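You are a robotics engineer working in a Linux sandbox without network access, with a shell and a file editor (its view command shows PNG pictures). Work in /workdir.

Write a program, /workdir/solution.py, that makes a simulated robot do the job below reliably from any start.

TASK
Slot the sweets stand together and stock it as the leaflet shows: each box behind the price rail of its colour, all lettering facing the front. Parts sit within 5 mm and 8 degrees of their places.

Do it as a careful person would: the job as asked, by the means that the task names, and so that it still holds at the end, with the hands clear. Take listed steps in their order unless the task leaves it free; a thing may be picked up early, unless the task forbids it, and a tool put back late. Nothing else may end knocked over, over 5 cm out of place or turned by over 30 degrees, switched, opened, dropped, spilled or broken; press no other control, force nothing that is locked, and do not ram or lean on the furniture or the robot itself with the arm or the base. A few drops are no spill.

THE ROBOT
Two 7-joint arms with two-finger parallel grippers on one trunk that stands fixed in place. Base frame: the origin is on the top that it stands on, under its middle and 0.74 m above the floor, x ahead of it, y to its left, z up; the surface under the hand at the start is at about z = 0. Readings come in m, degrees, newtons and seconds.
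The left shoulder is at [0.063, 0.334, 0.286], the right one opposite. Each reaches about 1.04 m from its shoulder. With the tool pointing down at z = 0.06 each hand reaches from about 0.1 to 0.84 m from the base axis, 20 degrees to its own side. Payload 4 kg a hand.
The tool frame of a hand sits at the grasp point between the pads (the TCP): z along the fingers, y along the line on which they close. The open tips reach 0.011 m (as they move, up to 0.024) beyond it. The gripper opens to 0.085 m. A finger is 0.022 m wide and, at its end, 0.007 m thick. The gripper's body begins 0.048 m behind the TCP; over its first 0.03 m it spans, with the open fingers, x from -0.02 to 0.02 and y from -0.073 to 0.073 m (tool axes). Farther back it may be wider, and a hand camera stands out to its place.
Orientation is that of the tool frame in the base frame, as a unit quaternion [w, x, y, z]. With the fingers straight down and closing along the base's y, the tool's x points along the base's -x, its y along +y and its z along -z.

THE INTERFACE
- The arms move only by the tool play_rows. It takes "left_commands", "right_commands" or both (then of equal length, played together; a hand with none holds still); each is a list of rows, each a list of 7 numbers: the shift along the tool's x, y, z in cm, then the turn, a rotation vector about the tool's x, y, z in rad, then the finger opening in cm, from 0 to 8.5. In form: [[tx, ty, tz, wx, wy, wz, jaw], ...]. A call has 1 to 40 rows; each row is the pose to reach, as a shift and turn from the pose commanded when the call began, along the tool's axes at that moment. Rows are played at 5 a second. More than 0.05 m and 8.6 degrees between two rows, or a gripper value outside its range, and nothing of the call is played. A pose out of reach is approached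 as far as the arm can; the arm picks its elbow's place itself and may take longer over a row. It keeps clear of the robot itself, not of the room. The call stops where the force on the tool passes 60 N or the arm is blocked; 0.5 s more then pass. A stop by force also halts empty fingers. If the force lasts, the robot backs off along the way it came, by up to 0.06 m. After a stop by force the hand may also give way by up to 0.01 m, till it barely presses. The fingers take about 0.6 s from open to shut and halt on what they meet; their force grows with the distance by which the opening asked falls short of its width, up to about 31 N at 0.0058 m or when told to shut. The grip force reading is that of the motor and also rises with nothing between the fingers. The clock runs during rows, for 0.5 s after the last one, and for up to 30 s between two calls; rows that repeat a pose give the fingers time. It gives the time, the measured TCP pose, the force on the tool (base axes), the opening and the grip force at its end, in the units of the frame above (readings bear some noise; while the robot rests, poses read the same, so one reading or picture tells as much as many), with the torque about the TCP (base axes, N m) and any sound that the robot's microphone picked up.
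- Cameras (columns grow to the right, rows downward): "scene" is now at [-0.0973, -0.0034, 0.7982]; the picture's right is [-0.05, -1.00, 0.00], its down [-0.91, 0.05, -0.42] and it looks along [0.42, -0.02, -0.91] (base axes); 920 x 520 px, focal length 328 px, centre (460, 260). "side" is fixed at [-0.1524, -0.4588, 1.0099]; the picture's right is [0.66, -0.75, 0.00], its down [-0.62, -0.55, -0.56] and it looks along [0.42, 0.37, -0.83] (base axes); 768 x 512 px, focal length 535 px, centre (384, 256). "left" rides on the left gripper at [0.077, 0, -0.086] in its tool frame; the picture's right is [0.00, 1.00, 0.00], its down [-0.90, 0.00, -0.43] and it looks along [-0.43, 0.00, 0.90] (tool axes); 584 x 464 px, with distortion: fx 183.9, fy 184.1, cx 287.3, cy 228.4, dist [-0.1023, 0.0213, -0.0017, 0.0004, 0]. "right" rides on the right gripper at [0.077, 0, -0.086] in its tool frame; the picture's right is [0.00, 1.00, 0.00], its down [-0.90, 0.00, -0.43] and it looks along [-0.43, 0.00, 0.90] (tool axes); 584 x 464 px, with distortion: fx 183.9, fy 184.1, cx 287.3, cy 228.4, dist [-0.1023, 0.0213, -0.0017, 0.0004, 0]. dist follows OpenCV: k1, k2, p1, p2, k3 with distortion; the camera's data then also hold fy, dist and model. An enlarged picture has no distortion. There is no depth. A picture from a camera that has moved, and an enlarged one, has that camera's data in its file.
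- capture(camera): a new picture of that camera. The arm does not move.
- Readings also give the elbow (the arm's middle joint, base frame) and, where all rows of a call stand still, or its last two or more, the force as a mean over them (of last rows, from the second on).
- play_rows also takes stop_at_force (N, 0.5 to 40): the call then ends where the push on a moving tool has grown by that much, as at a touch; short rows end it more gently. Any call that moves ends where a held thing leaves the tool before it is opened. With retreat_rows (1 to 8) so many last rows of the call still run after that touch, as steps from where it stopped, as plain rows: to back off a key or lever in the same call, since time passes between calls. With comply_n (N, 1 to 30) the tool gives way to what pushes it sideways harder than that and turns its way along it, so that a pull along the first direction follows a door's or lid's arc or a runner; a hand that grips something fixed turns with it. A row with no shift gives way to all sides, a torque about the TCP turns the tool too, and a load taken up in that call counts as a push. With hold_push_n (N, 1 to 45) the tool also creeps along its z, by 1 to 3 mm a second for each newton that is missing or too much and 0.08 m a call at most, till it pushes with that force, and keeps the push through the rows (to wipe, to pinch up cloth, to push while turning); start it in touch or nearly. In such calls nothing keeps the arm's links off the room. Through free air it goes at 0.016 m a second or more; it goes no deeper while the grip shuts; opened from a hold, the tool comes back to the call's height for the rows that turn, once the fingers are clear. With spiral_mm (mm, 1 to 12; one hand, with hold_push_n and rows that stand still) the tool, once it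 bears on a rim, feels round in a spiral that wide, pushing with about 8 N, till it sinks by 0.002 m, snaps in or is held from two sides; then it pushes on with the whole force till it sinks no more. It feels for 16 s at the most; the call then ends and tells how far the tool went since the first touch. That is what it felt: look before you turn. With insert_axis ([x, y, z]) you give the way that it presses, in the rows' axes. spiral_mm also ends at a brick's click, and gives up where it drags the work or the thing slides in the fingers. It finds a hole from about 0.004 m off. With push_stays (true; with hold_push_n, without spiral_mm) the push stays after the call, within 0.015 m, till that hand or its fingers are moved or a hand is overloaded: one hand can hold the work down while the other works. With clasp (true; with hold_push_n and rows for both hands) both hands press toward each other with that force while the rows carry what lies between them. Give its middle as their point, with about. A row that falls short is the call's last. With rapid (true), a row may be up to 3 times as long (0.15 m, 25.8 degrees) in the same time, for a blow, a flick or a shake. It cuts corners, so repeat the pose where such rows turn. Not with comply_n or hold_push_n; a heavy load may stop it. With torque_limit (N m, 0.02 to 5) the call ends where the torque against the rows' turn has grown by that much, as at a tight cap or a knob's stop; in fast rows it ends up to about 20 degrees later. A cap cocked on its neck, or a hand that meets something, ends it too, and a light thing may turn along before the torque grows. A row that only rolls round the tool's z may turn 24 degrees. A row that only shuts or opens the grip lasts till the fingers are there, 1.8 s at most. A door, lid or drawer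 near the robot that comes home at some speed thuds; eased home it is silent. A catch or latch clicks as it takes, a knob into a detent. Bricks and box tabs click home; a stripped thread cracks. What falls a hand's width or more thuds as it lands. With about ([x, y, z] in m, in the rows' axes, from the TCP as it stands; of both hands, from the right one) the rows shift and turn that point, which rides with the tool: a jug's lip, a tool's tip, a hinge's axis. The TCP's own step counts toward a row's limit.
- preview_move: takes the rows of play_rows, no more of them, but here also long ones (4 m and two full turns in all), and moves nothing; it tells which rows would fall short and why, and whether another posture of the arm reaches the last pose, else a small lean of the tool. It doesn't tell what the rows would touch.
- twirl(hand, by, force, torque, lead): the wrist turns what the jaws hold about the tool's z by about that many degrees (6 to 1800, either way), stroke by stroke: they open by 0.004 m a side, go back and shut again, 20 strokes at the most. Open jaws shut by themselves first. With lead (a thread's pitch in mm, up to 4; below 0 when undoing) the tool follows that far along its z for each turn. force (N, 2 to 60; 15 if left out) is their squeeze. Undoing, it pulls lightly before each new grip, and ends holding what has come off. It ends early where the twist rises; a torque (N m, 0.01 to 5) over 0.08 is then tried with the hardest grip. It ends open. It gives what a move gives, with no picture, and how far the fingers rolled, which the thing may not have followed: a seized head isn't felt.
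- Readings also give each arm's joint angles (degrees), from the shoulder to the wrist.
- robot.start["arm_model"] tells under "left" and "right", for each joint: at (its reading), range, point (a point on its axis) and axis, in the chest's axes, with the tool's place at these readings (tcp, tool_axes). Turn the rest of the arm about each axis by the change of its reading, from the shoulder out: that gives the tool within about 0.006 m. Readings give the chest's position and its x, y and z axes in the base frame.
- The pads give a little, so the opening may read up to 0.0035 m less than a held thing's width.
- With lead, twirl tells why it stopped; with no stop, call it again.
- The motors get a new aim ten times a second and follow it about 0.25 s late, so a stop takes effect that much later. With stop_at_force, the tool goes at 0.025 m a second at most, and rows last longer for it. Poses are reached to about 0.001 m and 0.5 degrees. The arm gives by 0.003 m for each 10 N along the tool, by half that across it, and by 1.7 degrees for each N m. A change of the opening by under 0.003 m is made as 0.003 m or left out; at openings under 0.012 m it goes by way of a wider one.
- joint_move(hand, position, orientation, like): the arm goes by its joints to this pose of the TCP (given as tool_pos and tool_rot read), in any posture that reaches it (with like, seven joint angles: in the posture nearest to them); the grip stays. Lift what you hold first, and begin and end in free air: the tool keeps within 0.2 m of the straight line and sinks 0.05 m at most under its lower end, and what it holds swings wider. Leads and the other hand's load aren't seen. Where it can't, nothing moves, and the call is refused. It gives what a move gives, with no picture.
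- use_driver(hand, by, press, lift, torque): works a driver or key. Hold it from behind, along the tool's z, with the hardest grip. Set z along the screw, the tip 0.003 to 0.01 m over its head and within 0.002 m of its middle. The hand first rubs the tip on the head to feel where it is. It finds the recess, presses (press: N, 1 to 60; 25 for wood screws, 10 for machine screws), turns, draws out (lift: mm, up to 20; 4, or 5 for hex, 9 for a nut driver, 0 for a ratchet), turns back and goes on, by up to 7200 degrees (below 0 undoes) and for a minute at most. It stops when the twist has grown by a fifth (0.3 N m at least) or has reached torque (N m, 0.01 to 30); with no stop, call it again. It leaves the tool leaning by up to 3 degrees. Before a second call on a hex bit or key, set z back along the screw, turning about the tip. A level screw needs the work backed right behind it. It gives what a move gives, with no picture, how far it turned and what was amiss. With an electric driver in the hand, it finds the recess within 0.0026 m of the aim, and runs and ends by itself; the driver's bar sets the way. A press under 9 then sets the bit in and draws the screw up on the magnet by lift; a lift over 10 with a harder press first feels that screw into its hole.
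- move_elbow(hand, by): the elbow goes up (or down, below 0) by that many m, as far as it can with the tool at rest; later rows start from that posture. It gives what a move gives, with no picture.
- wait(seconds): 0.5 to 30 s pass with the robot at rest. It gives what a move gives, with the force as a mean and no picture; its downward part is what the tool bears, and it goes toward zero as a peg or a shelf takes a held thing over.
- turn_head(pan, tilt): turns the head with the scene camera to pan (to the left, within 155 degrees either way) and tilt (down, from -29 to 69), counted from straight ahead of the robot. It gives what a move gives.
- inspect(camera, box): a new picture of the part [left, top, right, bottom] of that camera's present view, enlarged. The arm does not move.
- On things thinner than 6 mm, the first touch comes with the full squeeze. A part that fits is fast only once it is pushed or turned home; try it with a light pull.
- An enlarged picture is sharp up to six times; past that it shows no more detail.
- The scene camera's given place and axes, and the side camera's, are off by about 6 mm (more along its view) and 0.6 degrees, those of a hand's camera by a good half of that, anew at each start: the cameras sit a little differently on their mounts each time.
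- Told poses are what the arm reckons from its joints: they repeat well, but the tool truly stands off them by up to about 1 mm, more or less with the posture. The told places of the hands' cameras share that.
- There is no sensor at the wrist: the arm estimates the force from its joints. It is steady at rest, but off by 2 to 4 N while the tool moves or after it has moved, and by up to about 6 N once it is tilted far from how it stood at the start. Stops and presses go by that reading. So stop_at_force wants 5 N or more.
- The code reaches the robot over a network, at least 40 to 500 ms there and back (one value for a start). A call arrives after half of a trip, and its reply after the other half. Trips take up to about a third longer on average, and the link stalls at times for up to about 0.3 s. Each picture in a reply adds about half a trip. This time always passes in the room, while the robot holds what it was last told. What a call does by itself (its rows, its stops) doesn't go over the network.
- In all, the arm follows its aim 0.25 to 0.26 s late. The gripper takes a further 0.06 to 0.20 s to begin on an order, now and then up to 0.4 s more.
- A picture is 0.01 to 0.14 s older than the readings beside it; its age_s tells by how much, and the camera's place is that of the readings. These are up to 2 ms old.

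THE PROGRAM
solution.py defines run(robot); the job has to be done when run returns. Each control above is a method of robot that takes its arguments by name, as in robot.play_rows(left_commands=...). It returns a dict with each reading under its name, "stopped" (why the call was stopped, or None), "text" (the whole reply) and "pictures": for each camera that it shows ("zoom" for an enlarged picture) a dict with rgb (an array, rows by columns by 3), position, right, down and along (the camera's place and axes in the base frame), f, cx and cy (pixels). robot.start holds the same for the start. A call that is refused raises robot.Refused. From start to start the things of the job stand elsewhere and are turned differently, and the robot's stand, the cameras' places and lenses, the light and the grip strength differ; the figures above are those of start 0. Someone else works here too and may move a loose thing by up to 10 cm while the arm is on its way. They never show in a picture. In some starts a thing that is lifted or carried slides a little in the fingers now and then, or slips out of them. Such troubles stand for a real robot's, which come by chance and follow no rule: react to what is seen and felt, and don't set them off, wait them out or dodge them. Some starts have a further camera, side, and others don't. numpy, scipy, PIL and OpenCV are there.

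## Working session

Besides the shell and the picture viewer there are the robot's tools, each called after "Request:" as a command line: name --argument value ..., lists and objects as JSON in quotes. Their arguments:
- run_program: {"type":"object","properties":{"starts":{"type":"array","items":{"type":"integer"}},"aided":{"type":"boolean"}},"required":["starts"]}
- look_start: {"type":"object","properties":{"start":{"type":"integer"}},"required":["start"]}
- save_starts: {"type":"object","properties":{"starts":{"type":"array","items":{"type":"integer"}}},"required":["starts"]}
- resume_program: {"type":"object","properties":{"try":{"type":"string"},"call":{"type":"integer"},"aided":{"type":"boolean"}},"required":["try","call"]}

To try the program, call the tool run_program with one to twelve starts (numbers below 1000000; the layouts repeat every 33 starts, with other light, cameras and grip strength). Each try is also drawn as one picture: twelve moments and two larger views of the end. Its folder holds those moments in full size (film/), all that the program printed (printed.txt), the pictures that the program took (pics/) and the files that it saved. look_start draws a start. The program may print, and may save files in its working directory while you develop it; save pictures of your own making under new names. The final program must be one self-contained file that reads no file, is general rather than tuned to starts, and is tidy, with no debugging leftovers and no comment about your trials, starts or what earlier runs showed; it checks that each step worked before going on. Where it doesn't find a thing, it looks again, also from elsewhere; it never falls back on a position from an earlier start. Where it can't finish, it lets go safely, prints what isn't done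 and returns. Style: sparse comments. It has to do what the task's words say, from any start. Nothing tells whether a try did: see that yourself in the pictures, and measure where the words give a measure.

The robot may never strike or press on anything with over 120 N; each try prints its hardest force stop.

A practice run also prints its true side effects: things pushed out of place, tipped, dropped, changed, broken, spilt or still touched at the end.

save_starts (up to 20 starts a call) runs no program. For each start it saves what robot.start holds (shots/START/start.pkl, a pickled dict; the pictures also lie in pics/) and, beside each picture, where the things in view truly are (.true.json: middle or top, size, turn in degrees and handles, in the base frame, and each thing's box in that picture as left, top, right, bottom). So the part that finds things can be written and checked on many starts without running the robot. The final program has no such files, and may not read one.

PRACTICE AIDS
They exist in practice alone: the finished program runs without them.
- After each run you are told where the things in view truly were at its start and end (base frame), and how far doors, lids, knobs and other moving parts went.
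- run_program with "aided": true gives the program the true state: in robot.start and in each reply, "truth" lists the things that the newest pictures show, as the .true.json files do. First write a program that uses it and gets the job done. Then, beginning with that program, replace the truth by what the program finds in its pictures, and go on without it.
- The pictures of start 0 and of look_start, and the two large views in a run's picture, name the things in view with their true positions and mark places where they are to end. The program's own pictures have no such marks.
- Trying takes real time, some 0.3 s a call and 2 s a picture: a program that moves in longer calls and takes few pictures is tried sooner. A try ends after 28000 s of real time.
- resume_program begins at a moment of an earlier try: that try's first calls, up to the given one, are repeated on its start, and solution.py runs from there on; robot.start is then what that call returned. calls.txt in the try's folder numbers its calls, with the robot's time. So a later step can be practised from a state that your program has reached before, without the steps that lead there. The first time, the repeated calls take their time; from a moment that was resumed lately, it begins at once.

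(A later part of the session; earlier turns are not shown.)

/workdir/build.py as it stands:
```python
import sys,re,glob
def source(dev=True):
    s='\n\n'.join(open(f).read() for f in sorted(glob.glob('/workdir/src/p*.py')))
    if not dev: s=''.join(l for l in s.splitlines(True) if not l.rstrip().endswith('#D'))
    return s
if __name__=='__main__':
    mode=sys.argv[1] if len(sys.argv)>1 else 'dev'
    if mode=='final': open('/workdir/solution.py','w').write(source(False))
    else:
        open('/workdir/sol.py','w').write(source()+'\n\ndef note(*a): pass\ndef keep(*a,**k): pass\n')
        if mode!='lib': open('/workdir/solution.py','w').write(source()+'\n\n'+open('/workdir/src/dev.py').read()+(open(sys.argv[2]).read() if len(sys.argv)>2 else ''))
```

```bash
cd /workdir && cat src/p6_job.py
```

```text
# ---------------------------------------------------------------- the job

# For each long part: the axis along which it lies, and how far from the middle its two ends enter.
ENDS = {'side': (X, 102.), 'rail': (Y, 85.), 'shelf': (Y, SIDE_Y), 'header': (Y, SIDE_Y), 'box': (Y, 20.)}
LEAD = 7.
DITHER = (0, 0, .8, -.8, 0, 1.5, -1.5, 0)
MEETING_SPOTS = ((350, 320), (420, 370), (330, 450), (500, 420))
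FAULTS = (Setback, ValueError, ArithmeticError, IndexError, cv2.error)


class Job(Bench):
    def __init__(self, robot):
        super().__init__(robot)
        self.handled, self.banned = None, set()

    # ------------------------------------------------------------ choosing what to do

    def cheapest(self, parts, choice, onward):
        arms, other = self.body.arms, self.body.other
        tolls = {arm: 3. * (other(arm).T[2, 3] < 500) for arm in arms}
        for lean in (25, 55):
            plans = [best_plan(part, choice[part.kind], {a: self.room(a, part, other=other(a).rest(lean)) for a in arms},
                               tolls, onward, self.banned) for part in parts]
            if any(plans):
                plan = min(filter(None, plans), key=lambda p: p.cost)
                plan.rest = lean
                return plan
        return None

    def direct(self, parts, goals):
        return self.cheapest(parts, GRASPS, lambda arm, room, grasp, picks: best_place(arm, room, goals, grasp, grasp.G, picks))

    def receptions(self, giver, part, G, held, seat, ways):
        """Grasps by which the other arm can take over a part held at G and bring it to the seat, cheapest first."""
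        taker, found = self.body.other(giver), []
        room = self.room(taker, part, other=giver.rest())
        for grasp in GRASPS[part.kind]:
            if ways.get((taker, grasp), True) and (gap := hands_gap(part, G, held, grasp)) > 6:
                if (taker, grasp) not in ways:
                    ways[taker, grasp] = best_place(taker, room, seat.goals(), grasp, grasp.G, [(0, taker.rest())])
                if ways[taker, grasp]:
                    found.append((grasp.cost + (14 - gap) / 2 + ways[taker, grasp].cost, grasp))
            if len(found) > 7:
                break
        return sorted(found, key=lambda r: r[0])

    def relayed(self, part, seat):
        """A plan in which one hand takes the part anyhow and hands it to the other."""
        ways = {}

        def onward(arm, room, grasp, picks):
            found = self.receptions(arm, part, grasp.G, grasp, seat, ways)
            return Way(found[0][0] + min(c for c, _ in picks), None, 0, arm.rest()) if found else None
        return self.cheapest([part], SPARE_GRASPS, onward)

    def free_spots(self, part, lie=np.eye(4), *shunned):
        """Poses on the table where the part would be well clear of everything."""
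        x, y = self.base.T[:2, 3]
        spots = [T for kind, T in self.vacated if kind == part.kind and T[2, 2] > .95]
        spots += sorted((flat(px, y + dy, 0, 0) @ lie for px in np.arange(130, x + 31, 30) for dy in np.arange(-480, 481, 30)),
                        key=lambda T: norm(T[:2, 3] - (250, 0)))
        others = Solid.join([self.scenery(part), self.backdrop, MAST_PLATE, Solid.of((x - 135, x + 125, y - 135, y + 135, 0, 200)),
                             *shunned])
        posts = np.vstack([MAST[:5]] + [arm.kin.spheres(arm.q)[0, :5] for arm in self.body.arms])
        frames = Solid.join(SHAPES[kind].solid.at(T) for kind, T in self.vacated if kind == 'shelf')
        taken = []
        for T in spots:
            solid = part.shape.solid.at(T)
            if solid.gap(others) > 22 and solid.gap_to_spheres(posts) > 60 \
                    and all(apart(T, other)[0] > 50 for other in taken) \
                    and (solid.corners()[:, 2].min() > 2 or solid.distance(self.clutter).min(initial=99) > 25 and solid.gap(frames) > 10):
                taken.append(T)
                yield T

    def aside(self, part, seat=None, *shunned):
        """A plan that sets the part down on the table; with a seat, so that it can be taken from there to that."""
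        lying = part.T
        for T in itertools.islice(self.free_spots(part, np.eye(4), *shunned), 8 * (part.kind in ('box', 'shelf'))):
            plan = self.direct([part], [(T @ turn(Z, a), (0,)) for a in ((0, 180) if T[2, 3] < 2 else (0,))])
            if plan:
                part.T = plan.way.goal
                onward = seat is None or self.direct([part], seat.goals())
                part.T = lying
                if onward:
                    return plan
        return None

    def plans(self, seat):
        """Ways toward filling the seat, the simplest first, each with the seat if it ends there."""
        way = SHAPES[seat.kind].solid.at([shift(z=h) @ seat.goal() for h in (0, 15, 30)])
        fitting = [p for p in self.loose() if (p.kind, p.colour) == (seat.kind, seat.colour)]
        blocking = [p for p in self.loose() if p.solid().gap(way) < 1][:1]
        groups = [blocking] if blocking else [[p for p in fitting if p.stray], [p for p in fitting if not p.stray]]
        for parts in groups:
            parts = [p for p in parts if p in fitting]
            yield self.direct(parts, seat.goals()), seat
            for part in parts:
                yield self.aside(part, seat), None
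                yield self.relayed(part, seat), seat
        wanted = Solid.join(p.solid() for p in blocking or fitting)
        for part in blocking + [p for p in self.loose() if p not in fitting and p.solid().gap(wanted) < 38]:
            yield self.aside(part, None, wanted.grown(25)), None

    def plan(self):
        empty = [seat for seat in self.seats if not seat.part]
        for seat in [s for s in empty if s.kind == 'rail'] if empty[0].kind == 'rail' else empty[:1]:
            for plan, end in self.plans(seat):
                if plan:
                    plan.seat = end
                    return plan
        raise Setback(f'there is no way to bring the {empty[0].name} to its place')

    # ------------------------------------------------------------ taking a part

    def shown(self, name, P):
        """Those of the points that the robot doesn't hide from the camera."""
        hands, arms = self.body.blockers()
        eye = self.body.camera_pose(name)[:3, 3]
        seen = ~(hands.hides(eye, P) | spheres_hide(arms, eye, P))
        return P[seen] if seen.sum() > 3 else P

    def examine(self, arm, part, spot):
        """Measures a part under the hand, and its neighbours."""
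        body = self.body
        near = [p for p in self.loose() if p is not part and p.solid().gap(part.solid(), 70.) < 70]
        view = body.look(arm.name, self.shown(arm.name, np.vstack([apply(part.T, part.shape.points), patch(spot, 70, 70)])))
        found = self.track(part, view)
        self.follow([view], near)
        keep('pick', view, [part] + near, None, self)  #D
        if not found:
            self.lose(part)
        if self.lacking():
            raise Setback('a part is not where it was')

    def fetch(self):
        body = self.body
        for _ in range(8):
            plan = self.plan()
            arm, part, grasp = plan.arm, plan.part, plan.grasp
            note('plan', plan.seat.name if plan.seat else 'ASIDE %s' % untwist(plan.way.goal), arm.name, 'cost %.1f' % plan.cost, 'at', np.round(untwist(part.T)), 'G', np.round(grasp.G[:3, 3]), np.round(grasp.G[:3, 2], 2), np.round(grasp.G[:3, 0], 1), grasp.width, plan.opening, plan.way.lean, plan.rest, 'RELAY' * (plan.way.goal is None))  #D
            self.rest(body.other(arm), plan.rest)
            body.set_jaw(arm, plan.opening)
            self.go(arm, plan.pick)
            expected = part.T
            self.examine(arm, part, (part.T @ grasp.G)[:3, 3])
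            moved, turned = apart(expected, part.T)
            if moved > 20 or turned > 15 or pick_gap(self.room(arm, part), part, grasp, plan.opening) < 1.5:
                continue
            if not body.reaches(arm, part.T @ grasp.G):
                note('  out of reach')  #D
                self.banned.add((arm, grasp))
                continue
            self.handled, lying, up = part, part.T, upward(part, grasp)
            self.seize(arm, part, grasp, up)
            self.vacated.append((part.kind, lying))
            if not body.play(arm, [pose(h * up) @ arm.aim for h in (3, 9, 18, 32, 48, HOVER)]):
                raise Setback(f'the {part} does not come up')
            return plan
        raise Setback('there is no hold on the next part')

    def grip(self, arm, part, grasp):
        self.body.set_jaw(arm, grasp.width - 3.2 if part.kind == 'box' else 0)
        return -min(1.6 if part.kind == 'box' else 3.6, grasp.width / 2) < arm.width - grasp.width < 2

    def seize(self, arm, part, grasp, up):
        """Comes down on the part, against the direction up, and closes the fingers on it."""
        body, T, opening = self.body, part.T @ grasp.G, arm.jaw
        body.move(arm, pose(48 * up) @ T)
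        there = any(body.move(arm, T, 5., stop_at_force=9) or (arm.T - T)[:3, 3] @ up < 3 for _ in range(2))
        if not there or not self.grip(arm, part, grasp):
            note('  missed', there, arm.width, untwist(inv(T) @ arm.T))  #D
            self.banned.add((arm, grasp))
            body.set_jaw(arm, opening)
            body.move(arm, pose(HOVER * up) @ T)
            raise Setback(f'the fingers did not get hold of the {part}')
        note('  gripped', round(arm.width, 1), arm.force, untwist(inv(T) @ arm.T))  #D
        arm.held, arm.held_width, arm.grasp = part, arm.width, grasp
        arm.grip = twist(untwist(inv(arm.T) @ T) * (1, 0, 1, 0, 1, 0)) @ inv(grasp.G)

    def let_go(self, arm):
        """Opens a little first, so that a thin part that is flicked falls back upright."""
        body, grasp, part = self.body, arm.grasp, arm.held
        arm.held = None
        if part.kind == 'side':
            body.play(arm, [arm.aim] * 4, jaw=12.5)
        body.set_jaw(arm, grasp.release)
        body.play(arm, [shift(z=h) @ arm.aim for h in (6, 18, 38, HOVER)])

    def set_down(self, arm, way):
        part, T = arm.held, way.goal @ inv(arm.grip)
        self.go(arm, arm.kin.solve(shift(z=HOVER) @ T, way.posture)[0][0])
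        self.body.move(arm, shift(z=25) @ T, 20)
        self.body.move(arm, shift(z=-2) @ T, 4, stop_at_force=7)
        self.let_go(arm)
        part.T = way.goal

    def put_away(self, arm):
        """Sets down what the hand holds, where such a part lay or else on the free table."""
        part = arm.held
        self.rest(self.body.other(arm))
        lie = turn(Y, 180) @ arm.grip
        lie = shift(z=-part.shape.solid.at(lie).corners()[:, 2].min()) @ lie
        others = Solid.join(p.solid() for p in [self.base] + self.parts if p is not part)
        former = [T for kind, T in self.vacated[::-1] if kind == part.kind and part.shape.solid.at(T).gap(others) > 1]
        for T in itertools.chain(former, self.free_spots(part, lie)):
            way = best_place(arm, self.room(arm), [(T, (0,))], arm.grasp, inv(arm.grip), [(0, arm.q)], 1.)
            if way:
                return self.set_down(arm, way)
        raise Setback(f'there is no place to put the {part} down')

    # ------------------------------------------------------------ passing a part from hand to hand

    def meet(self, giver, D):
        """Brings the hands together so that the free one stands back from the pose D of the giver's tool frame."""
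        taker, options = self.body.other(giver), []
        room = self.room(giver, other=taker.rest())
        facing = aligning(unit(apply(D, WRIST) - WRIST), unit(taker.kin.points[1] - giver.kin.points[1]))
        for (toll, (x, z)), angle in itertools.product(enumerate(MEETING_SPOTS), range(0, 360, 30)):
            A = shift(x, max(0, self.right_limit + 590), z) @ turn(Y, angle) @ facing @ pose(-D[:3, 3] / 2)
            for first, a in sorted(stances(giver, room, A, 0 * Z, giver.width), key=lambda s: s[0])[:1]:
                if sweep_gaps(giver, room, a[None]).min() > 28:
                    rest = self.room(taker, other=a)
                    options += [(toll + first + second + travel(giver.q, a) / 2, a, b)
                                for second, b in stances(taker, rest, A @ D, -2 * (A @ D)[:3, 2], taker.jaw)
                                if sweep_gaps(taker, rest, b[None]).min() > 10]
        if options:
            _, a, b = min(options, key=lambda o: o[0])
            note('  meet', len(options), round(_, 1), np.round(a), np.round(b))  #D
            self.rest(taker)
            self.go(giver, a)
            self.go(taker, b)
        return bool(options)

    def regard(self, giver):
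        """Measures a held part with the cameras of both hands."""
        part = giver.held
        P = part.shape.solid.grown(22).at(part.T).corners()
        views = [self.body.look(arm.name, P) for arm in (giver, self.body.other(giver))]
        self.body.check_hold(giver)
        start, eye, results = part.T, views[0].T, []
        for flip in part.shape.flips if part.kind == 'shelf' else [np.eye(4)]:
            part.T, views[0].T = start @ flip, eye
            play = Freedom([part], (3, .6, 3, 1.5, 4, 1), giver.T @ shift(z=20))
            self.fit(views, [part], play, (12, 2, 10, 3, 14, 2), .85, (1.5, .9, .5), (2., 1.2))
            mismatch = Freedom([views[0], part], (1.5, 1.5, 1.5, .3, .3, .3), giver.T)
            for reaches in ((2., 1.2), (1., .7)):
                refine(self.outlines(views, [part]), [play, mismatch], reaches)
            results.append((*agreement(self.outlines(views, [part])), part.T, views[0].T))
            note('  regard', play.v, mismatch.v, np.round([agreement(self.outlines([v], [part])) for v in views], 2).ravel())  #D
        share, _, part.T, views[0].T = max(results, key=lambda r: (r[0] - .4) * r[1])
        for v in views: keep('regard', v, [part], None, self)  #D
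        if share < .4:
            raise Setback(f'the {part} is not in the hand as it should be')
        orient(part, views, self.scenery(part), part.T)
        giver.grip = inv(giver.T) @ part.T

    def hand_over(self, giver, seat):
        """Passes the part to the other hand, which takes it so that it can put it in the seat."""
        body, taker, part, ways = self.body, self.body.other(giver), giver.held, {}
        if part.kind == 'rail' and any(self.meet(giver, shift(z=60) @ turn(axis, 180)) for axis in (X, Y)):
            self.regard(giver)
        for _ in range(3):
            self.rest(taker)
            for _, grasp in self.receptions(giver, part, inv(giver.grip), giver.grasp, seat, ways):
                body.set_jaw(taker, grasp.openings[0])
                if (taker, grasp) not in self.banned and self.meet(giver, giver.grip @ grasp.G):
                    break
            else:
                break
            note('  taking', np.round(grasp.G[:3, 3]), np.round(grasp.G[:3, 2], 2), np.round(grasp.G[:3, 0], 1), grasp.width)  #D
            expected = part.T @ grasp.G
            self.regard(giver)
            T = part.T @ grasp.G
            if max(apart(expected, T)) < 25 and hands_gap(part, inv(giver.grip), giver.grasp, grasp) > 3 \
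                    and body.reaches(taker, T):
                self.seize(taker, part, grasp, -T[:3, 2])
                giver.held = None
                body.set_jaw(giver, giver.grasp.release)
                body.play(giver, [giver.aim @ shift(z=-h) for h in (6, 18, 38, HOVER, 90)])
                self.rest(giver)
                return taker
        raise Setback(f'the {part} cannot be passed to the {taker.name} hand')

    # ------------------------------------------------------------ measuring at the stand

    def witness(self, arm, P):
        """A second view of the points, from the head or else from the other hand."""
        scenery = self.scenery(arm.held).grown(-1)
        hands, arms = self.body.blockers()

        def worth(name):
            T = self.body.camera_pose(name)
            inside = unit(apply(inv(T), P))[:, 2] > .65
            return np.mean(inside & ~Solid.join([hands, scenery]).hides(T[:3, 3], P) & ~spheres_hide(arms, T[:3, 3], P))
        view, mate = self.stand_view(), self.body.other(arm).name
        views = [view] if self.anchor(view) else []
        if (not views or worth('scene') < .5 * worth(mate)) and worth(mate) > .15:
            view = self.body.look(mate, np.vstack([P, self.base.solid().corners()]))
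            share, amount = self.register(view, (4, 4, 4, .3, .3, .4))
            note('  witness', mate, np.round((worth(mate), worth('scene'), share, amount), 2))  #D
            views += [view] * bool(share > .55 and amount > 30)
        return views

    def sight(self, arm, seat, part):
        """Measures the part, held or let go, together with the stand; gives the share of its outline that is found."""
        self.level()
        own = apply(part.T, part.shape.points)
        around = apply(seat.goal(), part.shape.solid.grown(14).corners())
        near = np.vstack([apply(s.part.T, s.part.shape.points) for s in seat.supports])
        view = self.body.look(arm.name, self.shown(arm.name, np.vstack([own, around, near])))
        hidden = near[~view.shows(near, Solid.of())]
        subject = hidden if len(seat.supports) == 2 and arm.held and len(hidden) else own
        others = []
        for second in (part.kind != 'box', True):
            if second and not others:
                others = self.witness(arm, subject)
            whole = Freedom(self.stand() + others + [part] * (not arm.held and not part.seat),
                            (2, 2, 1.5, .15, .15, .3), self.base.T)
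            share = self.fit([view], self.steady(), whole, (4, 4, 2.5, .2, .2, .6), .7, (1.5, .8))[0]
            if share > .5 or others:
                break
        if share < .5 and not others:
            raise Setback('the stand is not where it was')
        views = [view] + others
        freedoms = [whole] + [Freedom([v], (3, 3, 3, .2, .2, .2)) for v in others]
        firm = [p for p in self.stand() if p.kind in ('base', 'side', 'shelf') and p is not part]
        for p in firm[1:]:
            freedoms.append(Freedom([p], np.add(PLAY[p.kind], (0, 0, .15, .05, .05, 0))))
            if p.kind == 'side' and len(seat.supports) == 2:
                self.fit(views, [p], freedoms[-1], (0, 0, 0, 4.5, 0, 0), .8, (1.5, .9, .5), ())
                freedoms[-1].v[:] = 0
        if arm.held:
            play = Freedom([part], (3, .4, 3, .2, 2.5, .2), arm.T @ shift(z=12))
            self.fit(views, [part], play, (4, 1, 5, .4, 3, .4), .9, (1.5, .9, .5), (1.5, 1.))
            self.fit(views, [part], play, (14, 1, 24, .4, 14, .4), .7, (1.5, .9, .5), (1.5, 1.))
        else:
            play = Freedom([part], np.add(PLAY[part.kind], (.6, .6, .6, .6, .6, .3)))
            self.fit(views, [part], play, 2 * play.sigma + (0, 0, seat.depth, 2, 2, 0), .8, (1.5, .9, .5), (1.5, 1.))
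        found = play.v.copy()  #D
        play.v *= .3
        for reaches in ((1.5, 1.), (.7, .5)):
            refine(self.outlines(views, firm + [part]), freedoms + [play], reaches)
        if arm.held:
            arm.grip = inv(arm.T) @ part.T
        note('  sight whole', whole.v, 'play', play.v + .7 * found, 'leans', np.array([p.seat.error(p.T)[3] for p in firm if p.kind == 'side']), 'spare %.1f' % seat.spare(), 'error', seat.error(part.T))  #D
        for v in views: keep('sight', v, firm + [part], (*agreement(self.outlines([v], [part])), *agreement(self.outlines([v], firm))), self)  #D
        return agreement(self.outlines(views, [part]))[0]

    # ------------------------------------------------------------ putting a part in its place

    def align(self, arm, target, point):
        """Brings a point of the held part over its target by the arm's readings, coming from above each time."""
        for _ in range(3):
            off = apply(target, point) - apply(arm.held.T, point)
            note('    align', off)  #D
            if abs(off[1]) < .45 and abs(off[0]) < .8:
                return
            aim = pose(off * (.8, .8, 0)) @ arm.aim
            self.body.play(arm, [shift(z=h) @ aim for h in (2, 2, 1, 0)])

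    def offer(self, arm, seat, lean, dither):
        """Lowers the part into its seat, one end ahead of the other; tells how high it has stayed."""
        body, part = self.body, arm.held
        goal = seat.nearest(part.T)
        axis, half = ENDS[part.kind]
        on_tabs, hand = len(seat.supports) == 2, inv(arm.grip)
        axis = axis * (np.sign(hand[:3, 0 if on_tabs else 3] @ axis) or 1)
        across = np.cross(Z, axis)
        slope = 0 if part.kind == 'box' else np.degrees(LEAD / 2 / half)

        def at(height, slide=0., tilt=0., aside=0.):
            end = pose(half * axis)
            return (goal @ pose(slide * axis + aside * across + height * Z) @ turn(Y, -lean)
                    @ end @ turn(across, tilt) @ inv(end))
        first, second = (seat.spare() / 2, dither - seat.spare() / 2) if on_tabs else (-2., 1.) if slope else (0., 0.)
        entry = at(seat.depth + 3, first, slope)
        above = shift(z=max(0., (part.T - entry)[2, 3])) @ entry
        body.play(arm, body.line(arm.aim, above @ hand, 20) + body.line(above @ hand, shift(z=3) @ entry @ hand, 15)
                  + [shift(z=h) @ entry @ hand for h in (1.5, 0)])
        if on_tabs:
            self.align(arm, entry, half * axis)
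        trim = pose((arm.aim - entry @ hand)[:3, 3] * (on_tabs, on_tabs, 0))
        heights = np.linspace(seat.depth + 2, seat.depth - LEAD / 2, 6 if on_tabs else 13)
        sway = (0 if on_tabs else 1.) * np.exp(.5j * np.pi * np.arange(len(heights)))
        sway[-1] = 0
        body.play(arm, [trim @ at(h, first + s.real * (not slope), slope, s.imag + dither * (not on_tabs)) @ hand
                        for h, s in zip(heights, sway)])
        lag = (arm.T - arm.aim)[2, 3]
        note('    entered', seat.error(part.T), 'lag %.1f' % lag, arm.force)  #D
        if lag > 2 and arm.force[2] > 5:
            return seat.depth
        way = [at(heights[-1], second, slope)] * 2 + [at(heights[-1] - k * .3, second, slope * (1 - k / 5)) for k in range(1, 6)]
        way = (way if slope else []) + [at(h, 0) for h in np.arange(heights[-1] - 3, 0, -2.)] + [at(-.8)]
        if not body.play(arm, [trim @ T @ hand for T in way], stop_at_force=12) \
                and 2 < seat.error(part.T)[2] < seat.depth - 5:
            body.move(arm, trim @ at(-.8) @ hand, 1.5, stop_at_force=16)
        note('    pushed', seat.error(part.T), arm.force)  #D
        return seat.error(part.T)[2]

    def straighten(self, arm, seat, part, held_at):
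        """Takes a leaning side between the fingers once more."""
        for _ in range(3):
            if abs(seat.error(part.T)[3]) < 1.2:
                return
            self.body.set_jaw(arm, 36)
            self.body.move(arm, shift(z=2) @ held_at, 5, stop_at_force=8)
            self.grip(arm, part, arm.grasp)
            arm.held, arm.grip = part, inv(held_at) @ seat.goal()
            self.let_go(arm)
            part.T = seat.goal()
            self.sight(arm, seat, part)

    def deliver(self, arm, seat):
        """Brings the held part over its seat and measures it there; gives the arm that then holds it and the lean."""
        part = arm.held
        for _ in range(4):
            way = next(filter(None, (best_place(arm, self.room(arm), seat.goals(), arm.grasp, inv(arm.grip), [(0, arm.q)], least)
                                     for least in (2.5, .5))), None)
            if not way:
                arm = self.hand_over(arm, seat)
                continue
            hover = way.goal @ shift(-18 * (part.kind == 'shelf'), 0, HOVER) @ turn(Y, -way.lean) @ inv(arm.grip)
            self.go(arm, arm.kin.solve(hover, way.posture)[0][0])
            if self.sight(arm, seat, part) < .35:
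                raise Setback(f'the {part} is not in the hand as it should be')
            goal = seat.nearest(way.goal)
            moved, turned = apart(goal, way.goal)
            gap = place_gap(self.room(arm), goal @ turn(Y, -way.lean) @ inv(arm.grip), arm.grasp)
            note('  deliver', np.round((moved, turned, gap, way.lean), 1))  #D
            if moved < 15 and turned < 5 and gap > 0:
                return arm, way.lean
        raise Setback(f'the {part} does not get to its place')

    def place(self, arm, seat):
        body, part = self.body, arm.held
        arm, lean = self.deliver(arm, seat)
        for dither in DITHER:
            high = self.offer(arm, seat, lean, dither)
            if high < 2.2:
                break
            body.move(arm, shift(z=seat.depth + 16 - seat.error(part.T)[2]) @ arm.aim, 8)
            self.sight(arm, seat, part)
        else:
            raise Setback(f'the {seat.name} does not go in')
        held_at = arm.aim
        self.let_go(arm)
        part.T = seat.nearest(part.T)
        share = self.sight(arm, seat, part)
        if part.kind == 'side':
            self.straighten(arm, seat, part, held_at)
        note('PLACED', seat.name, seat.error(part.T), round(share, 2))  #D
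        if share < .3 or not seat.holds(part.T):
            raise Setback(f'the {seat.name} does not sit in its place')
        part.seat, seat.part = seat, part

    # ------------------------------------------------------------ the whole job

    def recover(self):
        """Frees the hands and finds out afresh how things stand."""
        body = self.body
        for arm in body.arms:
            if arm.held:
                self.put_away(arm)
            elif arm.grasp and arm.jaw < arm.grasp.width:
                body.set_jaw(arm, arm.grasp.release)
                body.move(arm, shift(z=raised(arm, self.room(arm, self.handled), arm.q)[:4][-1][0]) @ arm.aim, 25)
        if self.handled:
            self.lose(self.handled)
            self.handled = None
        self.find_stand()
        for _ in range(3):
            for kind, colour in self.lacking():
                part = self.seek(kind, colour)
                for seat in self.seats:
                    if seat.ready() and (seat.kind, seat.colour) == (kind, colour) and seat.holds(part.T):
                        part.seat, seat.part = seat, part
            self.audit()
            if not self.lacking():
                return

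    def advance(self):
        plan = self.fetch()
        if plan.seat:
            self.place(plan.arm, plan.seat)
        else:
            self.set_down(plan.arm, plan.way)
        self.handled = None
        if plan.seat and plan.part.stray or not self.undone():
            self.audit()

    def undone(self):
        return [seat.name for seat in self.seats if not seat.part] if self.seats else ['whole stand']

    def work(self):
        """Fills seat after seat; gives up when many tries in a row bring it no further."""
        tries, fewest, trouble = 0, np.inf, None
        while tries < 10:
            try:
                if not self.seats:
                    self.survey()
                elif trouble or self.lacking():
                    self.recover()
                elif self.undone():
                    self.advance()
                else:
                    return None
                trouble = None
            except FAULTS as fault:
                note('SETBACK', fault if isinstance(fault, Setback) else traceback.format_exc())  #D
                trouble = fault
            tries += bool(trouble) or .25
            if self.seats and len(self.undone()) < fewest:
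                tries, fewest, self.banned = 0, len(self.undone()), set()
        return trouble

    def finish(self):
        for arm in self.body.arms:
            with suppress(*FAULTS):
                if arm.held:
                    self.put_away(arm)
        for arm in self.body.arms:
            with suppress(*FAULTS):
                self.rest(arm)
```

```bash
cd /workdir && cat src/p4_plan.py src/p3_robot.py src/p9_run.py src/dev.py
```

```text
# ---------------------------------------------------------------- planning

HOVER = 60.
Way = namedtuple('Way', 'cost goal lean posture')
TILTS = ((0, 0.), (15, 2.), (-15, 2.), (30, 5.), (-30, 5.), (45, 10.), (-45, 10.))


def along_y(offsets, heights):
    return [((0, y, z), abs(y) / 12 + 2 * i) for y in offsets for i, z in enumerate(heights)]


# For each kind: the closing axis, the width there, openings to come with, the one to leave with, fingertip spots.
HOLDS = {
    'side': [(Y, 8, (24,), 22, [((34, 0, 78), 0), ((29, 0, 76), 1), ((40, 0, 80), 1), ((-12, 0, 46), 8)], 0)],
    'shelf': [(X, 56, (70, 64), 66, along_y((0, 18, -18, 36, -36, 54, -54, 70, -70), (-2.5, 2.5, 6.)), 0)],
    'header': [(X, 5, (22,), 18, along_y((0, 30, -30, 60, -60), (28, 38)), 0)],
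    'rail': [(X, 4, (20, 14), 13, along_y((0, 20, -20, 40, -40, 60, -60, 72, -72), (12,)), 0)],
    'box': [(Y, 40, (54, 47), 48, along_y((0,), (28, 34, 42)), 0), (X, 30, (44, 37), 37, along_y((0,), (36, 44)), 6)],
}
# Further holds, from any side, on parts that have fallen: the closing axis, the width there, spots midway in the part.
LENGTHWISE = (0, 24, -24, 48, -48, 70, -70)
SPARE_HOLDS = {
    'side': [(X, 22, [(POST_X, 0, 125), (POST_X, 0, 155)]), (Z, 66, [(-35, 0, 33)]), (Z, 45, [(-72, 0, 22.5)]),
             (Y, 8, [(x, 0, 18) for x in (-80, -30, 30, 80)] + [(88, 0, 70), (88, 0, 150)])],
    'shelf': [(axis, width, [(0, y, 6) for y in (*LENGTHWISE, 92, -92)]) for axis, width in ((X, 56), (Z, 12))],
    'header': [(Z, 62, [(0, y, 31) for y in LENGTHWISE]), (X, 5, [(0, y, 31) for y in (*LENGTHWISE, 95, -95)])],
    'rail': [(axis, width, [(0, y, 13) for y in LENGTHWISE]) for axis, width in ((Z, 26), (X, 4))],
    'box': [(axis, width, [(0, 0, z) for z in (15, 28, 41)]) for axis, width in ((Y, 40), (X, 30))] + [(Z, 56, [(0, 0, 28)])],
}


class Grasp:
    """A pose of the tool in a part's frame: its fingertips at the spot, coming along down and then tilted."""

    def __init__(self, spot, axis, down, tilt, width, openings, release, cost):
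        R = np.array([np.cross(axis, down), axis, down]).T
        self.G = pose(spot) @ turn(axis, tilt) @ pose(R=R) @ shift(z=-tip_reach(width))
        self.width, self.openings, self.release, self.cost = width, openings, release, cost


def grasps(kind):
    for axis, width, openings, release, spots, extra in HOLDS[kind]:
        for (spot, price), (tilt, toll), sign in itertools.product(spots, TILTS, (1, -1)):
            lift = 9 * np.sin(np.radians(abs(tilt))) if kind in ('shelf', 'rail') else 0
            yield Grasp(spot + lift * Z, sign * axis, -Z, tilt, width, openings, release, extra + price + toll)


def spare_grasps(kind):
    shape = SHAPES[kind]
    for axis, width, spots in SPARE_HOLDS[kind]:
        for down, spot, (tilt, toll), sign in itertools.product((X, Y, Z, -X, -Y, -Z), spots, TILTS, (1, -1)):
            half = abs(down) @ shape.size / 2
            if down @ axis or abs(tilt) > 6 * half:
                continue
            for short in (0, 3) if half > 5 else (0,):
                depth = min(half - .4, 5) - short - 11 * np.sin(np.radians(abs(tilt))) * (half < 14)
                yield Grasp(spot + depth * down, sign * axis, down, tilt, width, (width + 14, width + 8), width + 12,
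                            norm(spot - shape.centre) / 16 + toll * (1 + 2 * (half < 5)) + short)


GRASPS = {kind: sorted(grasps(kind), key=lambda g: g.cost) for kind in HOLDS}
SPARE_GRASPS = {kind: sorted(spare_grasps(kind), key=lambda g: g.cost) for kind in HOLDS}


class Room:
    """What an arm has to keep clear of."""

    def __init__(self, solid, spheres, clutter, right_limit):
        self.solid, self.spheres, self.clutter, self.right_limit = solid, spheres, clutter, right_limit

    def hand_gap(self, hand, enough=8.):
        gap = min(hand.gap(self.solid, enough), hand.gap_to_spheres(self.spheres) - 8, hand.corners()[:, 2].min() + 3)
        near = self.clutter[norm(self.clutter[:, :2] - hand.c[:, :2].mean(0), axis=1) < 150]
        return min(gap, hand.distance(near).min(initial=np.inf))

    def arm_gaps(self, arm, q):
        S = arm.kin.spheres(q)
        moving, outer = S[:, 10:].reshape(-1, 4), S[:, 22:].reshape(-1, 4)
        return np.r_[(self.solid.distance(moving[:, :3]) - moving[:, 3]).min(1), sphere_gaps(moving, self.spheres),
                     sphere_gaps(outer, S[0, :9]), (moving[:, 1:3] - moving[:, 3:]).min(0) - (self.right_limit, 0)]


def own_gap(arm, q, hand):
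    return hand.gap_to_spheres(arm.kin.spheres(q)[0, :9])


def stances(arm, room, T, up, width):
    """Postures that hover over the tool pose T and can come straight down to it, with their costs."""
    if not arm.kin.spans(T):
        return []
    high = arm.kin.postures(pose(HOVER * up) @ T)
    if not len(high) or own_gap(arm, high[0], hand_solid(width).at([T, pose(HOVER * up) @ T])) < 14:
        return []
    low, ok = arm.kin.solve(T, high)
    margin = np.minimum(arm.kin.margin(high), arm.kin.margin(low))
    out = []
    for a, b, spare in zip(high[ok], low[ok], margin[ok]):
        gap = room.arm_gaps(arm, [a, b]).min() if spare > 4 else 0
        if gap > 12:
            out.append((max(0, 22 - spare) / 2 + abs(a[2]) / 25 + max(0, 45 - gap) / 6 + max(0, 18 - abs(b[5])) / 3, a))
    return out


def travel(a, b):
    return abs(a - b).max() / 50


class Plan:
    """How an arm takes a part, and the seat that it is for or else the place where it is set aside."""

    def __init__(self, cost, part, arm, grasp, opening, pick, way):
        self.cost, self.part, self.arm, self.grasp, self.opening, self.pick = cost, part, arm, grasp, opening, pick
        self.way, self.seat, self.rest = way, None, None


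def crowding(gap):
    return 1.5 * max(0, 6 - gap)


def upward(part, grasp):
    """The way in which a part is lifted."""
    if not part.fallen():
        return part.T[:3, 2]
    closing = (part.T @ grasp.G)[:3, 1]
    return unit(Z - closing[2] * closing)


def pick_gap(room, part, grasp, opening):
    T, up = part.T @ grasp.G, upward(part, grasp)
    hand = hand_solid(opening).at([pose(h * up) @ T for h in (0, 25, HOVER)])
    if hand.gap(part.solid(), 3.) < 2.9:
        return 0
    return room.hand_gap(Solid.join([hand, hand_solid(grasp.width).at(T)]).at(shift(z=2. * part.fallen())))


def place_gap(room, T, grasp):
    way = [shift(z=h) @ T for h in (0, 25, HOVER)]
    return room.hand_gap(Solid.join([hand_solid(grasp.release).at(way), hand_solid(grasp.width).at(T)]))


def hands_gap(part, G, held, grasp):
    """The gap between a hand that holds the part at G and one that takes it over by the grasp."""
    taking = hand_solid(grasp.openings[0]).at([grasp.G @ shift(z=-h) for h in (0, 25, HOVER)])
    if norm(apply(G, WRIST) - apply(grasp.G, WRIST)) < 260 or taking.gap(part.shape.solid, 3.) < 2.9:
        return 0
    giving = hand_solid(held.release).at([G @ shift(z=-h) for h in (0, 25, HOVER)])
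    return Solid.join([giving, hand_solid(held.width).at(G)]).gap(
        Solid.join([taking, hand_solid(grasp.width).at(grasp.G)]), 14.)


def best_place(arm, room, goals, grasp, G, starts, least=2.5):
    """The cheapest way to one of the goals for a part that is held at G."""
    options = []
    for goal, leans in goals:
        for lean in leans:
            T = goal @ turn(Y, -lean) @ G
            gap = place_gap(room, T, grasp) if T[2, 2] < -.55 else 0
            if gap > least:
                blind = 6 * (T[0, 0] > .3)
                options += [Way(crowding(gap) + blind + cost + min(travel(a, b) + c for c, a in starts), goal, lean, b)
                            for cost, b in stances(arm, room, T, Z, grasp.release)]
                break
    return min(options, key=lambda way: way.cost, default=None)


def best_plan(part, choice, rooms, tolls, onward, banned):
    """The cheapest way for an arm to take the part by a grasp of the choice; onward prices the rest of the way."""
    best, found = None, 0
    for grasp in choice:
        if best and (grasp.cost + 2 > best.cost or found > 8):
            break
        T = part.T @ grasp.G
        for arm, room in rooms.items():
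            if T[2, 2] > -.6 or (arm, grasp) in banned or not arm.kin.spans(T):
                continue
            gap, opening = max((min(pick_gap(room, part, grasp, w), 6) - 1.5 * i, w)
                               for i, w in enumerate(grasp.openings))
            if gap < (2. if opening == grasp.openings[0] else .5):
                continue
            picks = [(c + travel(arm.q, q) / 2, q) for c, q in stances(arm, room, T, upward(part, grasp), opening)]
            way = onward(arm, room, grasp, picks) if picks else None
            if way:
                found += 1
                cost = grasp.cost + crowding(gap) + way.cost + tolls[arm]
                if not best or cost < best.cost:
                    pick = min(picks, key=lambda p: p[0] + travel(p[1], way.posture))[1]
                    best = Plan(cost, part, arm, grasp, opening, pick, way)
    return best


def sweep_gaps(arm, room, q):
    """The least gap to each obstacle over the postures."""
    T = arm.kin.forward(q)[0]
    load = [hand_solid(max(arm.width, arm.jaw))] + ([arm.held.shape.solid.at(arm.grip)] if arm.held else [])
    hand = Solid.join(load).at(T)
    return np.r_[hand.gaps(room.solid, 30.), hand.distance(room.spheres[:, :3]).min(0) - room.spheres[:, 3] - 5,
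                 hand.corners()[:, 1:].min(0) - (room.right_limit, 12), own_gap(arm, q[0], hand), room.arm_gaps(arm, q)]


def free_swing(arm, room, a, b, least=8.):
    """Whether the swing keeps well off each obstacle, or at any rate as far as its ends do."""
    q = np.linspace(a, b, int(abs(a - b).max() / 2.5) + 2)
    ends = sweep_gaps(arm, room, q[[0, -1]])
    return ends.min() >= least and (sweep_gaps(arm, room, q) >= np.minimum(22, ends - 2)).all()


def legs(arm, a, b):
    """The swing from a to b, cut so that the tool keeps near a straight line on each leg."""
    P = arm.kin.forward(np.linspace(a, b, 13))[0][:, :3, 3]
    stray = norm(P - np.linspace(P[0], P[-1], 13), axis=1).max()
    if stray < 140 and P[:, 2].min() > min(P[0, 2], P[-1, 2]) - 30:
        return [b]
    return legs(arm, a, (a + b) / 2) + legs(arm, (a + b) / 2, b)


def glide(arm, room, postures):
    """Rows that follow the swing as far as the arm is fit for them, and whether they will do in place of it."""
    stops = [arm.q, *postures]
    q = np.vstack([np.linspace(a, b, int(abs(a - b).max() * 2) + 2) for a, b in zip(stops, stops[1:])])
    T = arm.kin.forward(q)[0]
    turns = Rotation.from_matrix(T[:-1, :3, :3].transpose(0, 2, 1) @ T[1:, :3, :3]).magnitude()
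    done = np.cumsum(np.r_[0, np.maximum(norm(np.diff(T[:, :3, 3], axis=0), axis=1) / 40, np.degrees(turns) / 7.2)])
    n = int(np.ceil(done[-1]))
    picks = np.searchsorted(done, done[-1] * (np.arange(n) + .5) / n).tolist() + [len(q) - 1]
    way = [arm.q]
    for i in picks:
        nearest, ok = arm.kin.solve(T[i], way[-1])
        if not ok[0] or arm.kin.margin(nearest)[0] < 4 or room.arm_gaps(arm, nearest).min() < 8:
            return list(T[picks[:len(way) - 1]]), False
        way.append(nearest[0])
    way = np.array(way)
    return list(T[picks]), (abs(way[-1] - q[-1]).max() < 22 and arm.kin.margin(way).min() > 12
                            and abs(np.diff(way, axis=0)).max() < 16 and room.arm_gaps(arm, way).min() > 35)


def raised(arm, room, q):
    """Heights to which the hand can rise straight from the posture, with the postures there."""
    out, T = [(0, q)], arm.kin.forward(q)[0][0]
    for h in (50, 100, 160, 230, 300):
        higher, ok = arm.kin.solve(shift(z=h) @ T, out[-1][1])
        pair = np.linspace(out[-1][1], higher[0], 4)
        if not ok[0] or arm.kin.margin(higher)[0] < 5 or \
                (sweep_gaps(arm, room, pair) < np.minimum(8, sweep_gaps(arm, room, pair[:1]) - 1.5)).any():
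            break
        out.append((h, higher[0]))
    return out


def route(arm, room, goal):
    """How far to rise first, the postures to swing through, and how far to sink at the end."""
    if free_swing(arm, room, arm.q, goal):
        return 0, legs(arm, arm.q, goal), 0
    pairs = sorted(itertools.product(raised(arm, room, arm.q), raised(arm, room, goal)), key=lambda p: p[0][0] + p[1][0])
    for least in (8., -np.inf):
        for (rise, a), (sink, b) in pairs:
            if free_swing(arm, room, a, b, least):
                return rise, legs(arm, a, b), sink
    for attempt in range(300):
        (rise, a), (sink, b) = pairs[-1 - RANDOM.integers(min(len(pairs), 8))]
        mix = RANDOM.uniform(size=7)
        via = (a * mix + b * (1 - mix) + RANDOM.uniform(size=7) * (0, -30, 0, -25, 0, 25, 0)
               + RANDOM.normal(size=7) * attempt / 12)
        if arm.kin.margin(via)[0] > 5 and sweep_gaps(arm, room, via[None]).min() > 25 \
                and free_swing(arm, room, a, via, -np.inf) and free_swing(arm, room, via, b, -np.inf):
            return rise, legs(arm, a, via) + legs(arm, via, b), sink
    raise Setback(f'no free way for the {arm.name} arm')
# ---------------------------------------------------------------- the robot

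class Setback(Exception):
    """A step went wrong, and may be tried anew."""


class Refusal(Setback):
    """The robot did not take an order."""


class Arm:
    def __init__(self, start, name):
        self.name, self.kin = name, Kinematics(start, name)
        self.read(start)
        self.aim, self.jaw = self.T, min(85., self.width)
        self.held = self.grip = self.grasp = self.held_width = None

    def read(self, reply):
        w, x, y, z = reply[f'{self.name}_tool_rot']
        self.T = pose(1000 * np.array(reply[f'{self.name}_tool_pos']), Rotation.from_quat((x, y, z, w)).as_matrix())
        self.q = np.array(reply[f'{self.name}_joint angles'])
        self.width = 1000 * reply[f'{self.name}_grip_width']
        self.force = np.array(reply[f'{self.name}_ft_force'])

    def hand(self):
        return hand_solid(self.width).at(self.T)

    def rest(self, lean=25):
        """A posture that keeps the arm up and out of the way."""
        return np.array([0, -lean, 0, 45 + lean, 0, 105, 90 * np.sign(self.q[6] or 1)])


class Body:
    def __init__(self, robot):
        self.robot = robot
        start = robot.start
        self.arms = [Arm(start, name) for name in HANDS]
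        self.cameras = {name: Camera(start['pictures'][name]) for name in ('scene', *HANDS)}
        self.head = told_pose(start['pictures']['scene'])
        self.mounts = {a.name: inv(a.T) @ told_pose(start['pictures'][a.name]) for a in self.arms}

    def other(self, arm):
        return self.arms[arm is self.arms[0]]

    def call(self, name, **arguments):
        try:
            reply = getattr(self.robot, name)(**arguments)
        except self.robot.Refused as refusal:
            raise Refusal(f'{name} was refused: {refusal}')
        if 'left_tool_pos' in reply:
            for arm in self.arms:
                arm.read(reply)
                if arm.held:
                    arm.held.T = arm.T @ arm.grip
        return reply

    def rows(self, arm, poses, jaw):
        steps = [untwist(inv(arm.aim) @ T) for T in poses]
        return {f'{arm.name}_commands': [[*map(float, v[:3] / 10), *map(float, np.radians(v[3:])), float(jaw) / 10]
                                         for v in steps]}

    def line(self, A, B, step):
        v = untwist(inv(A) @ B)
        tilt = norm(v[3:5])
        n = int(np.ceil(max(1, norm(v[:3]) / step, norm(v[3:]) / (20 if tilt < .01 and norm(v[:3]) < .01 else 8))))
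        return list(A @ twist(np.outer(np.arange(1, n + 1) / n, v)))

    def play(self, arm, poses, jaw=None, **options):
        """Moves through the poses; tells whether it got to the last."""
        jaw = arm.jaw if jaw is None else jaw
        for i in range(0, len(poses), 40):
            batch, before = poses[i:i + 40], arm.aim
            reply = self.call('play_rows', **self.rows(arm, batch, jaw), **options)
            arm.aim, arm.jaw = batch[-1], jaw
            short = reply['stopped'] or apart(arm.T, arm.aim)[0] > 8
            if short:
                path = [T for A, B in zip([before] + batch, batch) for T in self.line(A, B, .3)]
                arm.aim = min(path, key=lambda T: sum(apart(T, arm.T)))
            off, turned = apart(arm.T, arm.aim)
            if (off > 1.8 or turned > 1) and norm(arm.force) < 8:
                note('    resync', untwist(inv(arm.aim) @ arm.T))  #D
                arm.aim = arm.T
            self.check_hold(arm)
            if short:
                return False
        return True

    def check_hold(self, arm):
        if arm.held and arm.width < arm.held_width - 1.8:
            part, arm.held = arm.held, None
            raise Setback(f'the {part} slipped out of the {arm.name} hand')

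    def move(self, arm, T, step=40., **options):
        return self.play(arm, self.line(arm.aim, T, step), **options)

    def reaches(self, arm, T):
        reply = self.call('preview_move', **self.rows(arm, self.line(arm.aim, T, 30), arm.jaw))
        return not reply.get(f'{arm.name} hand would fall short')

    def set_jaw(self, arm, jaw):
        self.play(arm, [arm.aim], jaw=jaw)

    def swing(self, arm, q):
        T = arm.kin.forward(q)[0][0]
        x, y, z, w = Rotation.from_matrix(T[:3, :3]).as_quat()
        reply = self.call('joint_move', hand=arm.name, position=[float(v) / 1000 for v in T[:3, 3]],
                          orientation=[float(v) for v in (w, x, y, z)], like=[float(v) for v in q])
        arrived = not reply['stopped'] and apart(arm.T, T)[0] < 8
        arm.aim = T if arrived else arm.T
        self.check_hold(arm)
        if not arrived:
            raise Setback(f'the {arm.name} arm was stopped on its way')

    def face_table(self):
        self.call('turn_head', pan=0, tilt=66)
        self.head = told_pose(self.call('capture', camera='scene')['pictures']['scene'])

    def blockers(self):
        return (Solid.join([MAST_PLATE] + [arm.hand() for arm in self.arms]),
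                np.vstack([MAST[:-4]] + [arm.kin.spheres(arm.q)[0] for arm in self.arms]))

    def camera_pose(self, name):
        return self.head if name == 'scene' else self.arms[HANDS.index(name)].T @ self.mounts[name]

    def look(self, name, P):
        """An enlarged picture of the points P."""
        camera = self.cameras[name]
        box = camera.frame(apply(inv(self.camera_pose(name) @ camera.offset), P))
        picture = self.call('inspect', camera=name, box=box)['pictures']['zoom']
        if name in HANDS:
            arm = self.arms[HANDS.index(name)]
            arm.T = pose(arm.T[:3, 3], (told_pose(picture) @ inv(self.mounts[name]))[:3, :3])
            if arm.held:
                arm.held.T = arm.T @ arm.grip
        return View(picture, camera, *self.blockers())
def run(robot):
    job = Job(robot)
    trouble = job.work()
    job.finish()
    if job.undone():
        print(f'Not done: {", ".join(job.undone())}.', f'Last trouble: {trouble}.' if trouble else '')
    else:
        print('The stand is assembled and stocked.')
import pickle, time, traceback, sys, base64, zlib, io
np.set_printoptions(suppress=True, precision=2, linewidth=220)
_LOG = open('log.txt', 'w'); _N = [0, 0, 0.]; _T0 = time.time()
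def note(*a):
    print('[%d %.0fs %.0fs]' % (_N[0], _N[2], time.time() - _T0), *a, file=_LOG, flush=True)
def keep(tag, view, parts, info=None, job=None):
    im = np.clip(view.rgb[..., ::-1] * 105, 0, 255).astype(np.uint8)
    for p in parts:
        o = Outline(view, p, job.scenery(p) if job else Solid.of())
        if not len(o.points): continue
        off, clear = o.match(1.); near = (abs(off) < max(1., .7 * view.scale(p.centre()))) & (clear > .25)
        for uv, k in zip(view.project(o.world()), near):
            cv2.circle(im, tuple(np.int32(uv * 16)), 16, (255, 255, 0) if k else (255, 0, 255), -1, cv2.LINE_AA, 4)
    _N[1] += 1
    cv2.imwrite('k%03d_%03d_%s.jpg' % (_N[1], _N[0], tag.replace(' ', '_')), im)
    if isinstance(info, list) and info and isinstance(info[0], tuple) and isinstance(info[0][0], Part): info = [np.round(r[1:], 2) for r in info]
    note('keep', _N[1], tag, np.round(info, 2) if isinstance(info, tuple) else info)
class _Rec:
    def __init__(s, robot):
        s.r = robot; s.start = robot.start; s.Refused = robot.Refused; s.f = open('replies.pkl', 'wb'); s.dump('start', {}, s.start)
    def dump(s, name, k, r):
        r = dict(r)
        if 'pictures' in r: r['pictures'] = {c: {a: b for a, b in p.items() if a != 'rgb'} for c, p in r['pictures'].items()}
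        pickle.dump((name, k, r), s.f); s.f.flush()
    def __getattr__(s, name):
        def f(**k):
            try: r = getattr(s.r, name)(**k)
            except s.Refused as e:
                note('REFUSED', name, e); s.dump(name, k, {'refused': str(e)}); raise
            _N[0] += 1; _N[2] = r.get('t', _N[2]); s.dump(name, k, r)
            if r.get('stopped'): note('  stop:', name, r['stopped'][:150])
            t = r.get('text', '')
            if 'sound' in t or 'heard' in t: note('  text:', [l for l in t.splitlines() if 'sound' in l or 'heard' in l])
            return r
        return f
_run = run
def run(robot):
    try: _run(_Rec(robot))
    except BaseException:
        note(traceback.format_exc()); print(traceback.format_exc()[-600:])
    note('end'); print('sim %.0f s, real %.0f s, cpu %.0f' % (_N[2], time.time() - _T0, time.process_time()))
```

```bash
cd /workdir && cat replay.py droptest.py lf.sh; ls runs | tail -20; ls runs/012_start66 | head -30
```

```text
"""python3 replay.py runs/NNN_startS [maxcall]: runs the present code against the recorded replies, in out/"""
import sys,os,pickle,glob,cv2,shutil,types
sys.path.insert(0,'/workdir')
import build
class Diverged(BaseException): pass
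def records(d):
    f=open(d+'/replies.pkl','rb'); out=[]
    while True:
        try: out.append(pickle.load(f))
        except EOFError: break
    pics=sorted(p for p in glob.glob(d+'/pics/*.png'))
    for name,k,r in out:
        for c,p in r.get('pictures',{}).items():
            m=[x for x in pics if x.endswith('_'+c+'.png')]
            if m: p['file']=m[0]; pics.remove(m[0])
    return out
def load(r):
    r=dict(r)
    if 'pictures' in r: r['pictures']={c:dict(p,rgb=cv2.imread(p['file'])[...,::-1].copy()) for c,p in r['pictures'].items() if 'file' in p}
    return r
class Replay:
    class Refused(Exception): pass
    def __init__(s,d,limit=1e9):
        s.rec=records(os.path.abspath(d)); s.start=load(s.rec[0][2]); s.i=0; s.limit=limit
    def __getattr__(s,name):
        def f(**k):
            s.i+=1
            # moves that the new code leaves out or adds are passed over
            while name in('inspect','capture') and s.i<len(s.rec) and s.rec[s.i][0] not in('inspect','capture') and LOOSE: s.i+=1
            if s.i>=len(s.rec) or s.i>s.limit: raise Diverged('end of record')
            if s.rec[s.i][0]!=name: raise Diverged(f'{s.i}: {name} but recorded {s.rec[s.i][0]}')
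            r=s.rec[s.i][2]
            if 'refused' in r: raise s.Refused(r['refused'])
            return load(r)
        return f
LOOSE=False
def module(dev=True):
    m=types.ModuleType('solm'); src=build.source()+'\n\n'+(open('/workdir/src/dev.py').read() if dev else 'def note(*a): pass\ndef keep(*a,**k): pass\n')
    fn='/tmp/solm%d.py'%os.getpid(); open(fn,'w').write(src); sys.modules['solm']=m; exec(compile(src,fn,'exec'),m.__dict__); return m
def fresh():
    shutil.rmtree('/workdir/out',ignore_errors=True); os.makedirs('/workdir/out'); os.chdir('/workdir/out')
def views(m,d):
    """all enlarged pictures of a run as (call, camera name, View), and the Body"""
    R=Replay(d); body=m.Body(R); out=[]; n=0
    for name,k,r in R.rec[1:]:
        if 'refused' in r: continue
        n+=1
        if 'left_tool_pos' in r:
            for a in body.arms: a.read(r)
        if name=='inspect': out.append((n,k['camera'],m.View(load(r)['pictures']['zoom'],body.cameras[k['camera']],*body.blockers())))
    return out,body
if __name__=='__main__':
    R=Replay(sys.argv[1],int(sys.argv[2]) if len(sys.argv)>2 else 1e9); fresh(); m=module(); m.run(R)


_start = Job.deliver
_rng, _done = [None], set()
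def _deliver(self, arm, seat):
    i = self.seats.index(seat)
    if _rng[0] is None:
        _rng[0] = np.random.default_rng(int(abs(self.body.robot.start['right_tool_pos'][0]) * 1e4) + SEED)
        _rng.append([int(_rng[0].choice(c)) for c in CHOICES])
    rng = _rng[0]
    if i in _rng[1] and i not in _done:
        _done.add(i)
        way = best_place(arm, self.room(arm), seat.goals(), arm.grasp, inv(arm.grip), [(0, arm.q)], .5)
        f = float(np.clip(rng.uniform(*SPAN), 0, 1))
        if way and f > 0:
            rise, postures, sink = route(arm, self.room(arm), way.posture)
            a = arm.kin.solve(shift(z=rise) @ arm.T, arm.q)[0][0]
            Q = np.vstack([np.linspace(arm.q, a, 1 + int(rise / 25))] + [np.linspace(p, q, 2 + int(abs(p - q).max() / 4)) for p, q in zip([a] + postures, postures)])
            self.go(arm, Q[int(f * (len(Q) - 1))])
        note('TEST drop', arm.held, round(f, 2), np.round(arm.held.centre()))
        jaw = arm.jaw
        self.body.play(arm, [shift(*(rng.normal(size=2) * 8), 5) @ arm.aim], jaw=arm.width + 5)
        self.body.set_jaw(arm, jaw)
    return _start(self, arm, seat)
Job.deliver = _deliver
#!/bin/bash
# lf.sh dir [first] [last] [width]: the recovery lines of a log
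grep -E "^\[" $1/log.txt | grep -E "SETBACK|discover|plan|meet|regard|taking|missed|gripped|deliver|PLACED|lost|SIM|stop:|REFUSED|TEST|out of reach" | grep -v keep | sed -E 's/array\(//g; s/\]\)/]/g; s/np.float64//g; s/ +/ /g; s/\[ /[/g; s/ [0-9]+s [0-9]+s\]/]/; s/\. / /g; s/\.\]/]/g; s/\.,/,/g' | cut -c1-${4:-150} | sed -n "${2:-1},${3:-40}p"
010_start42
010_start44
010_start46
010_start48
011_start33
011_start35
011_start36
011_start37
011_start38
011_start39
011_start40
011_start41
011_start42
011_start44
011_start46
011_start48
012_start66
012_start69
012_start73
012_start77
calls.txt
film
film.png
k001_005_base.jpg
k002_007_calibration.jpg
k003_009_calibration.jpg
k004_011_calibration.jpg
k005_016_calibration.jpg
k006_018_calibration.jpg
k007_020_calibration.jpg
k008_026_stock.jpg
k009_026_stock.jpg
k010_026_stock.jpg
k011_026_stock.jpg
k012_029_pick.jpg
k013_039_sight.jpg
k014_039_sight.jpg
k015_039_sight.jpg
k016_048_sight.jpg
k017_048_sight.jpg
k018_048_sight.jpg
k019_051_pick.jpg
k020_068_discover.jpg
k021_068_discover.jpg
k022_068_discover.jpg
k023_068_discover.jpg
k024_068_discover.jpg
k025_068_discover.jpg
k026_074_discover.jpg
k027_074_discover.jpg
```

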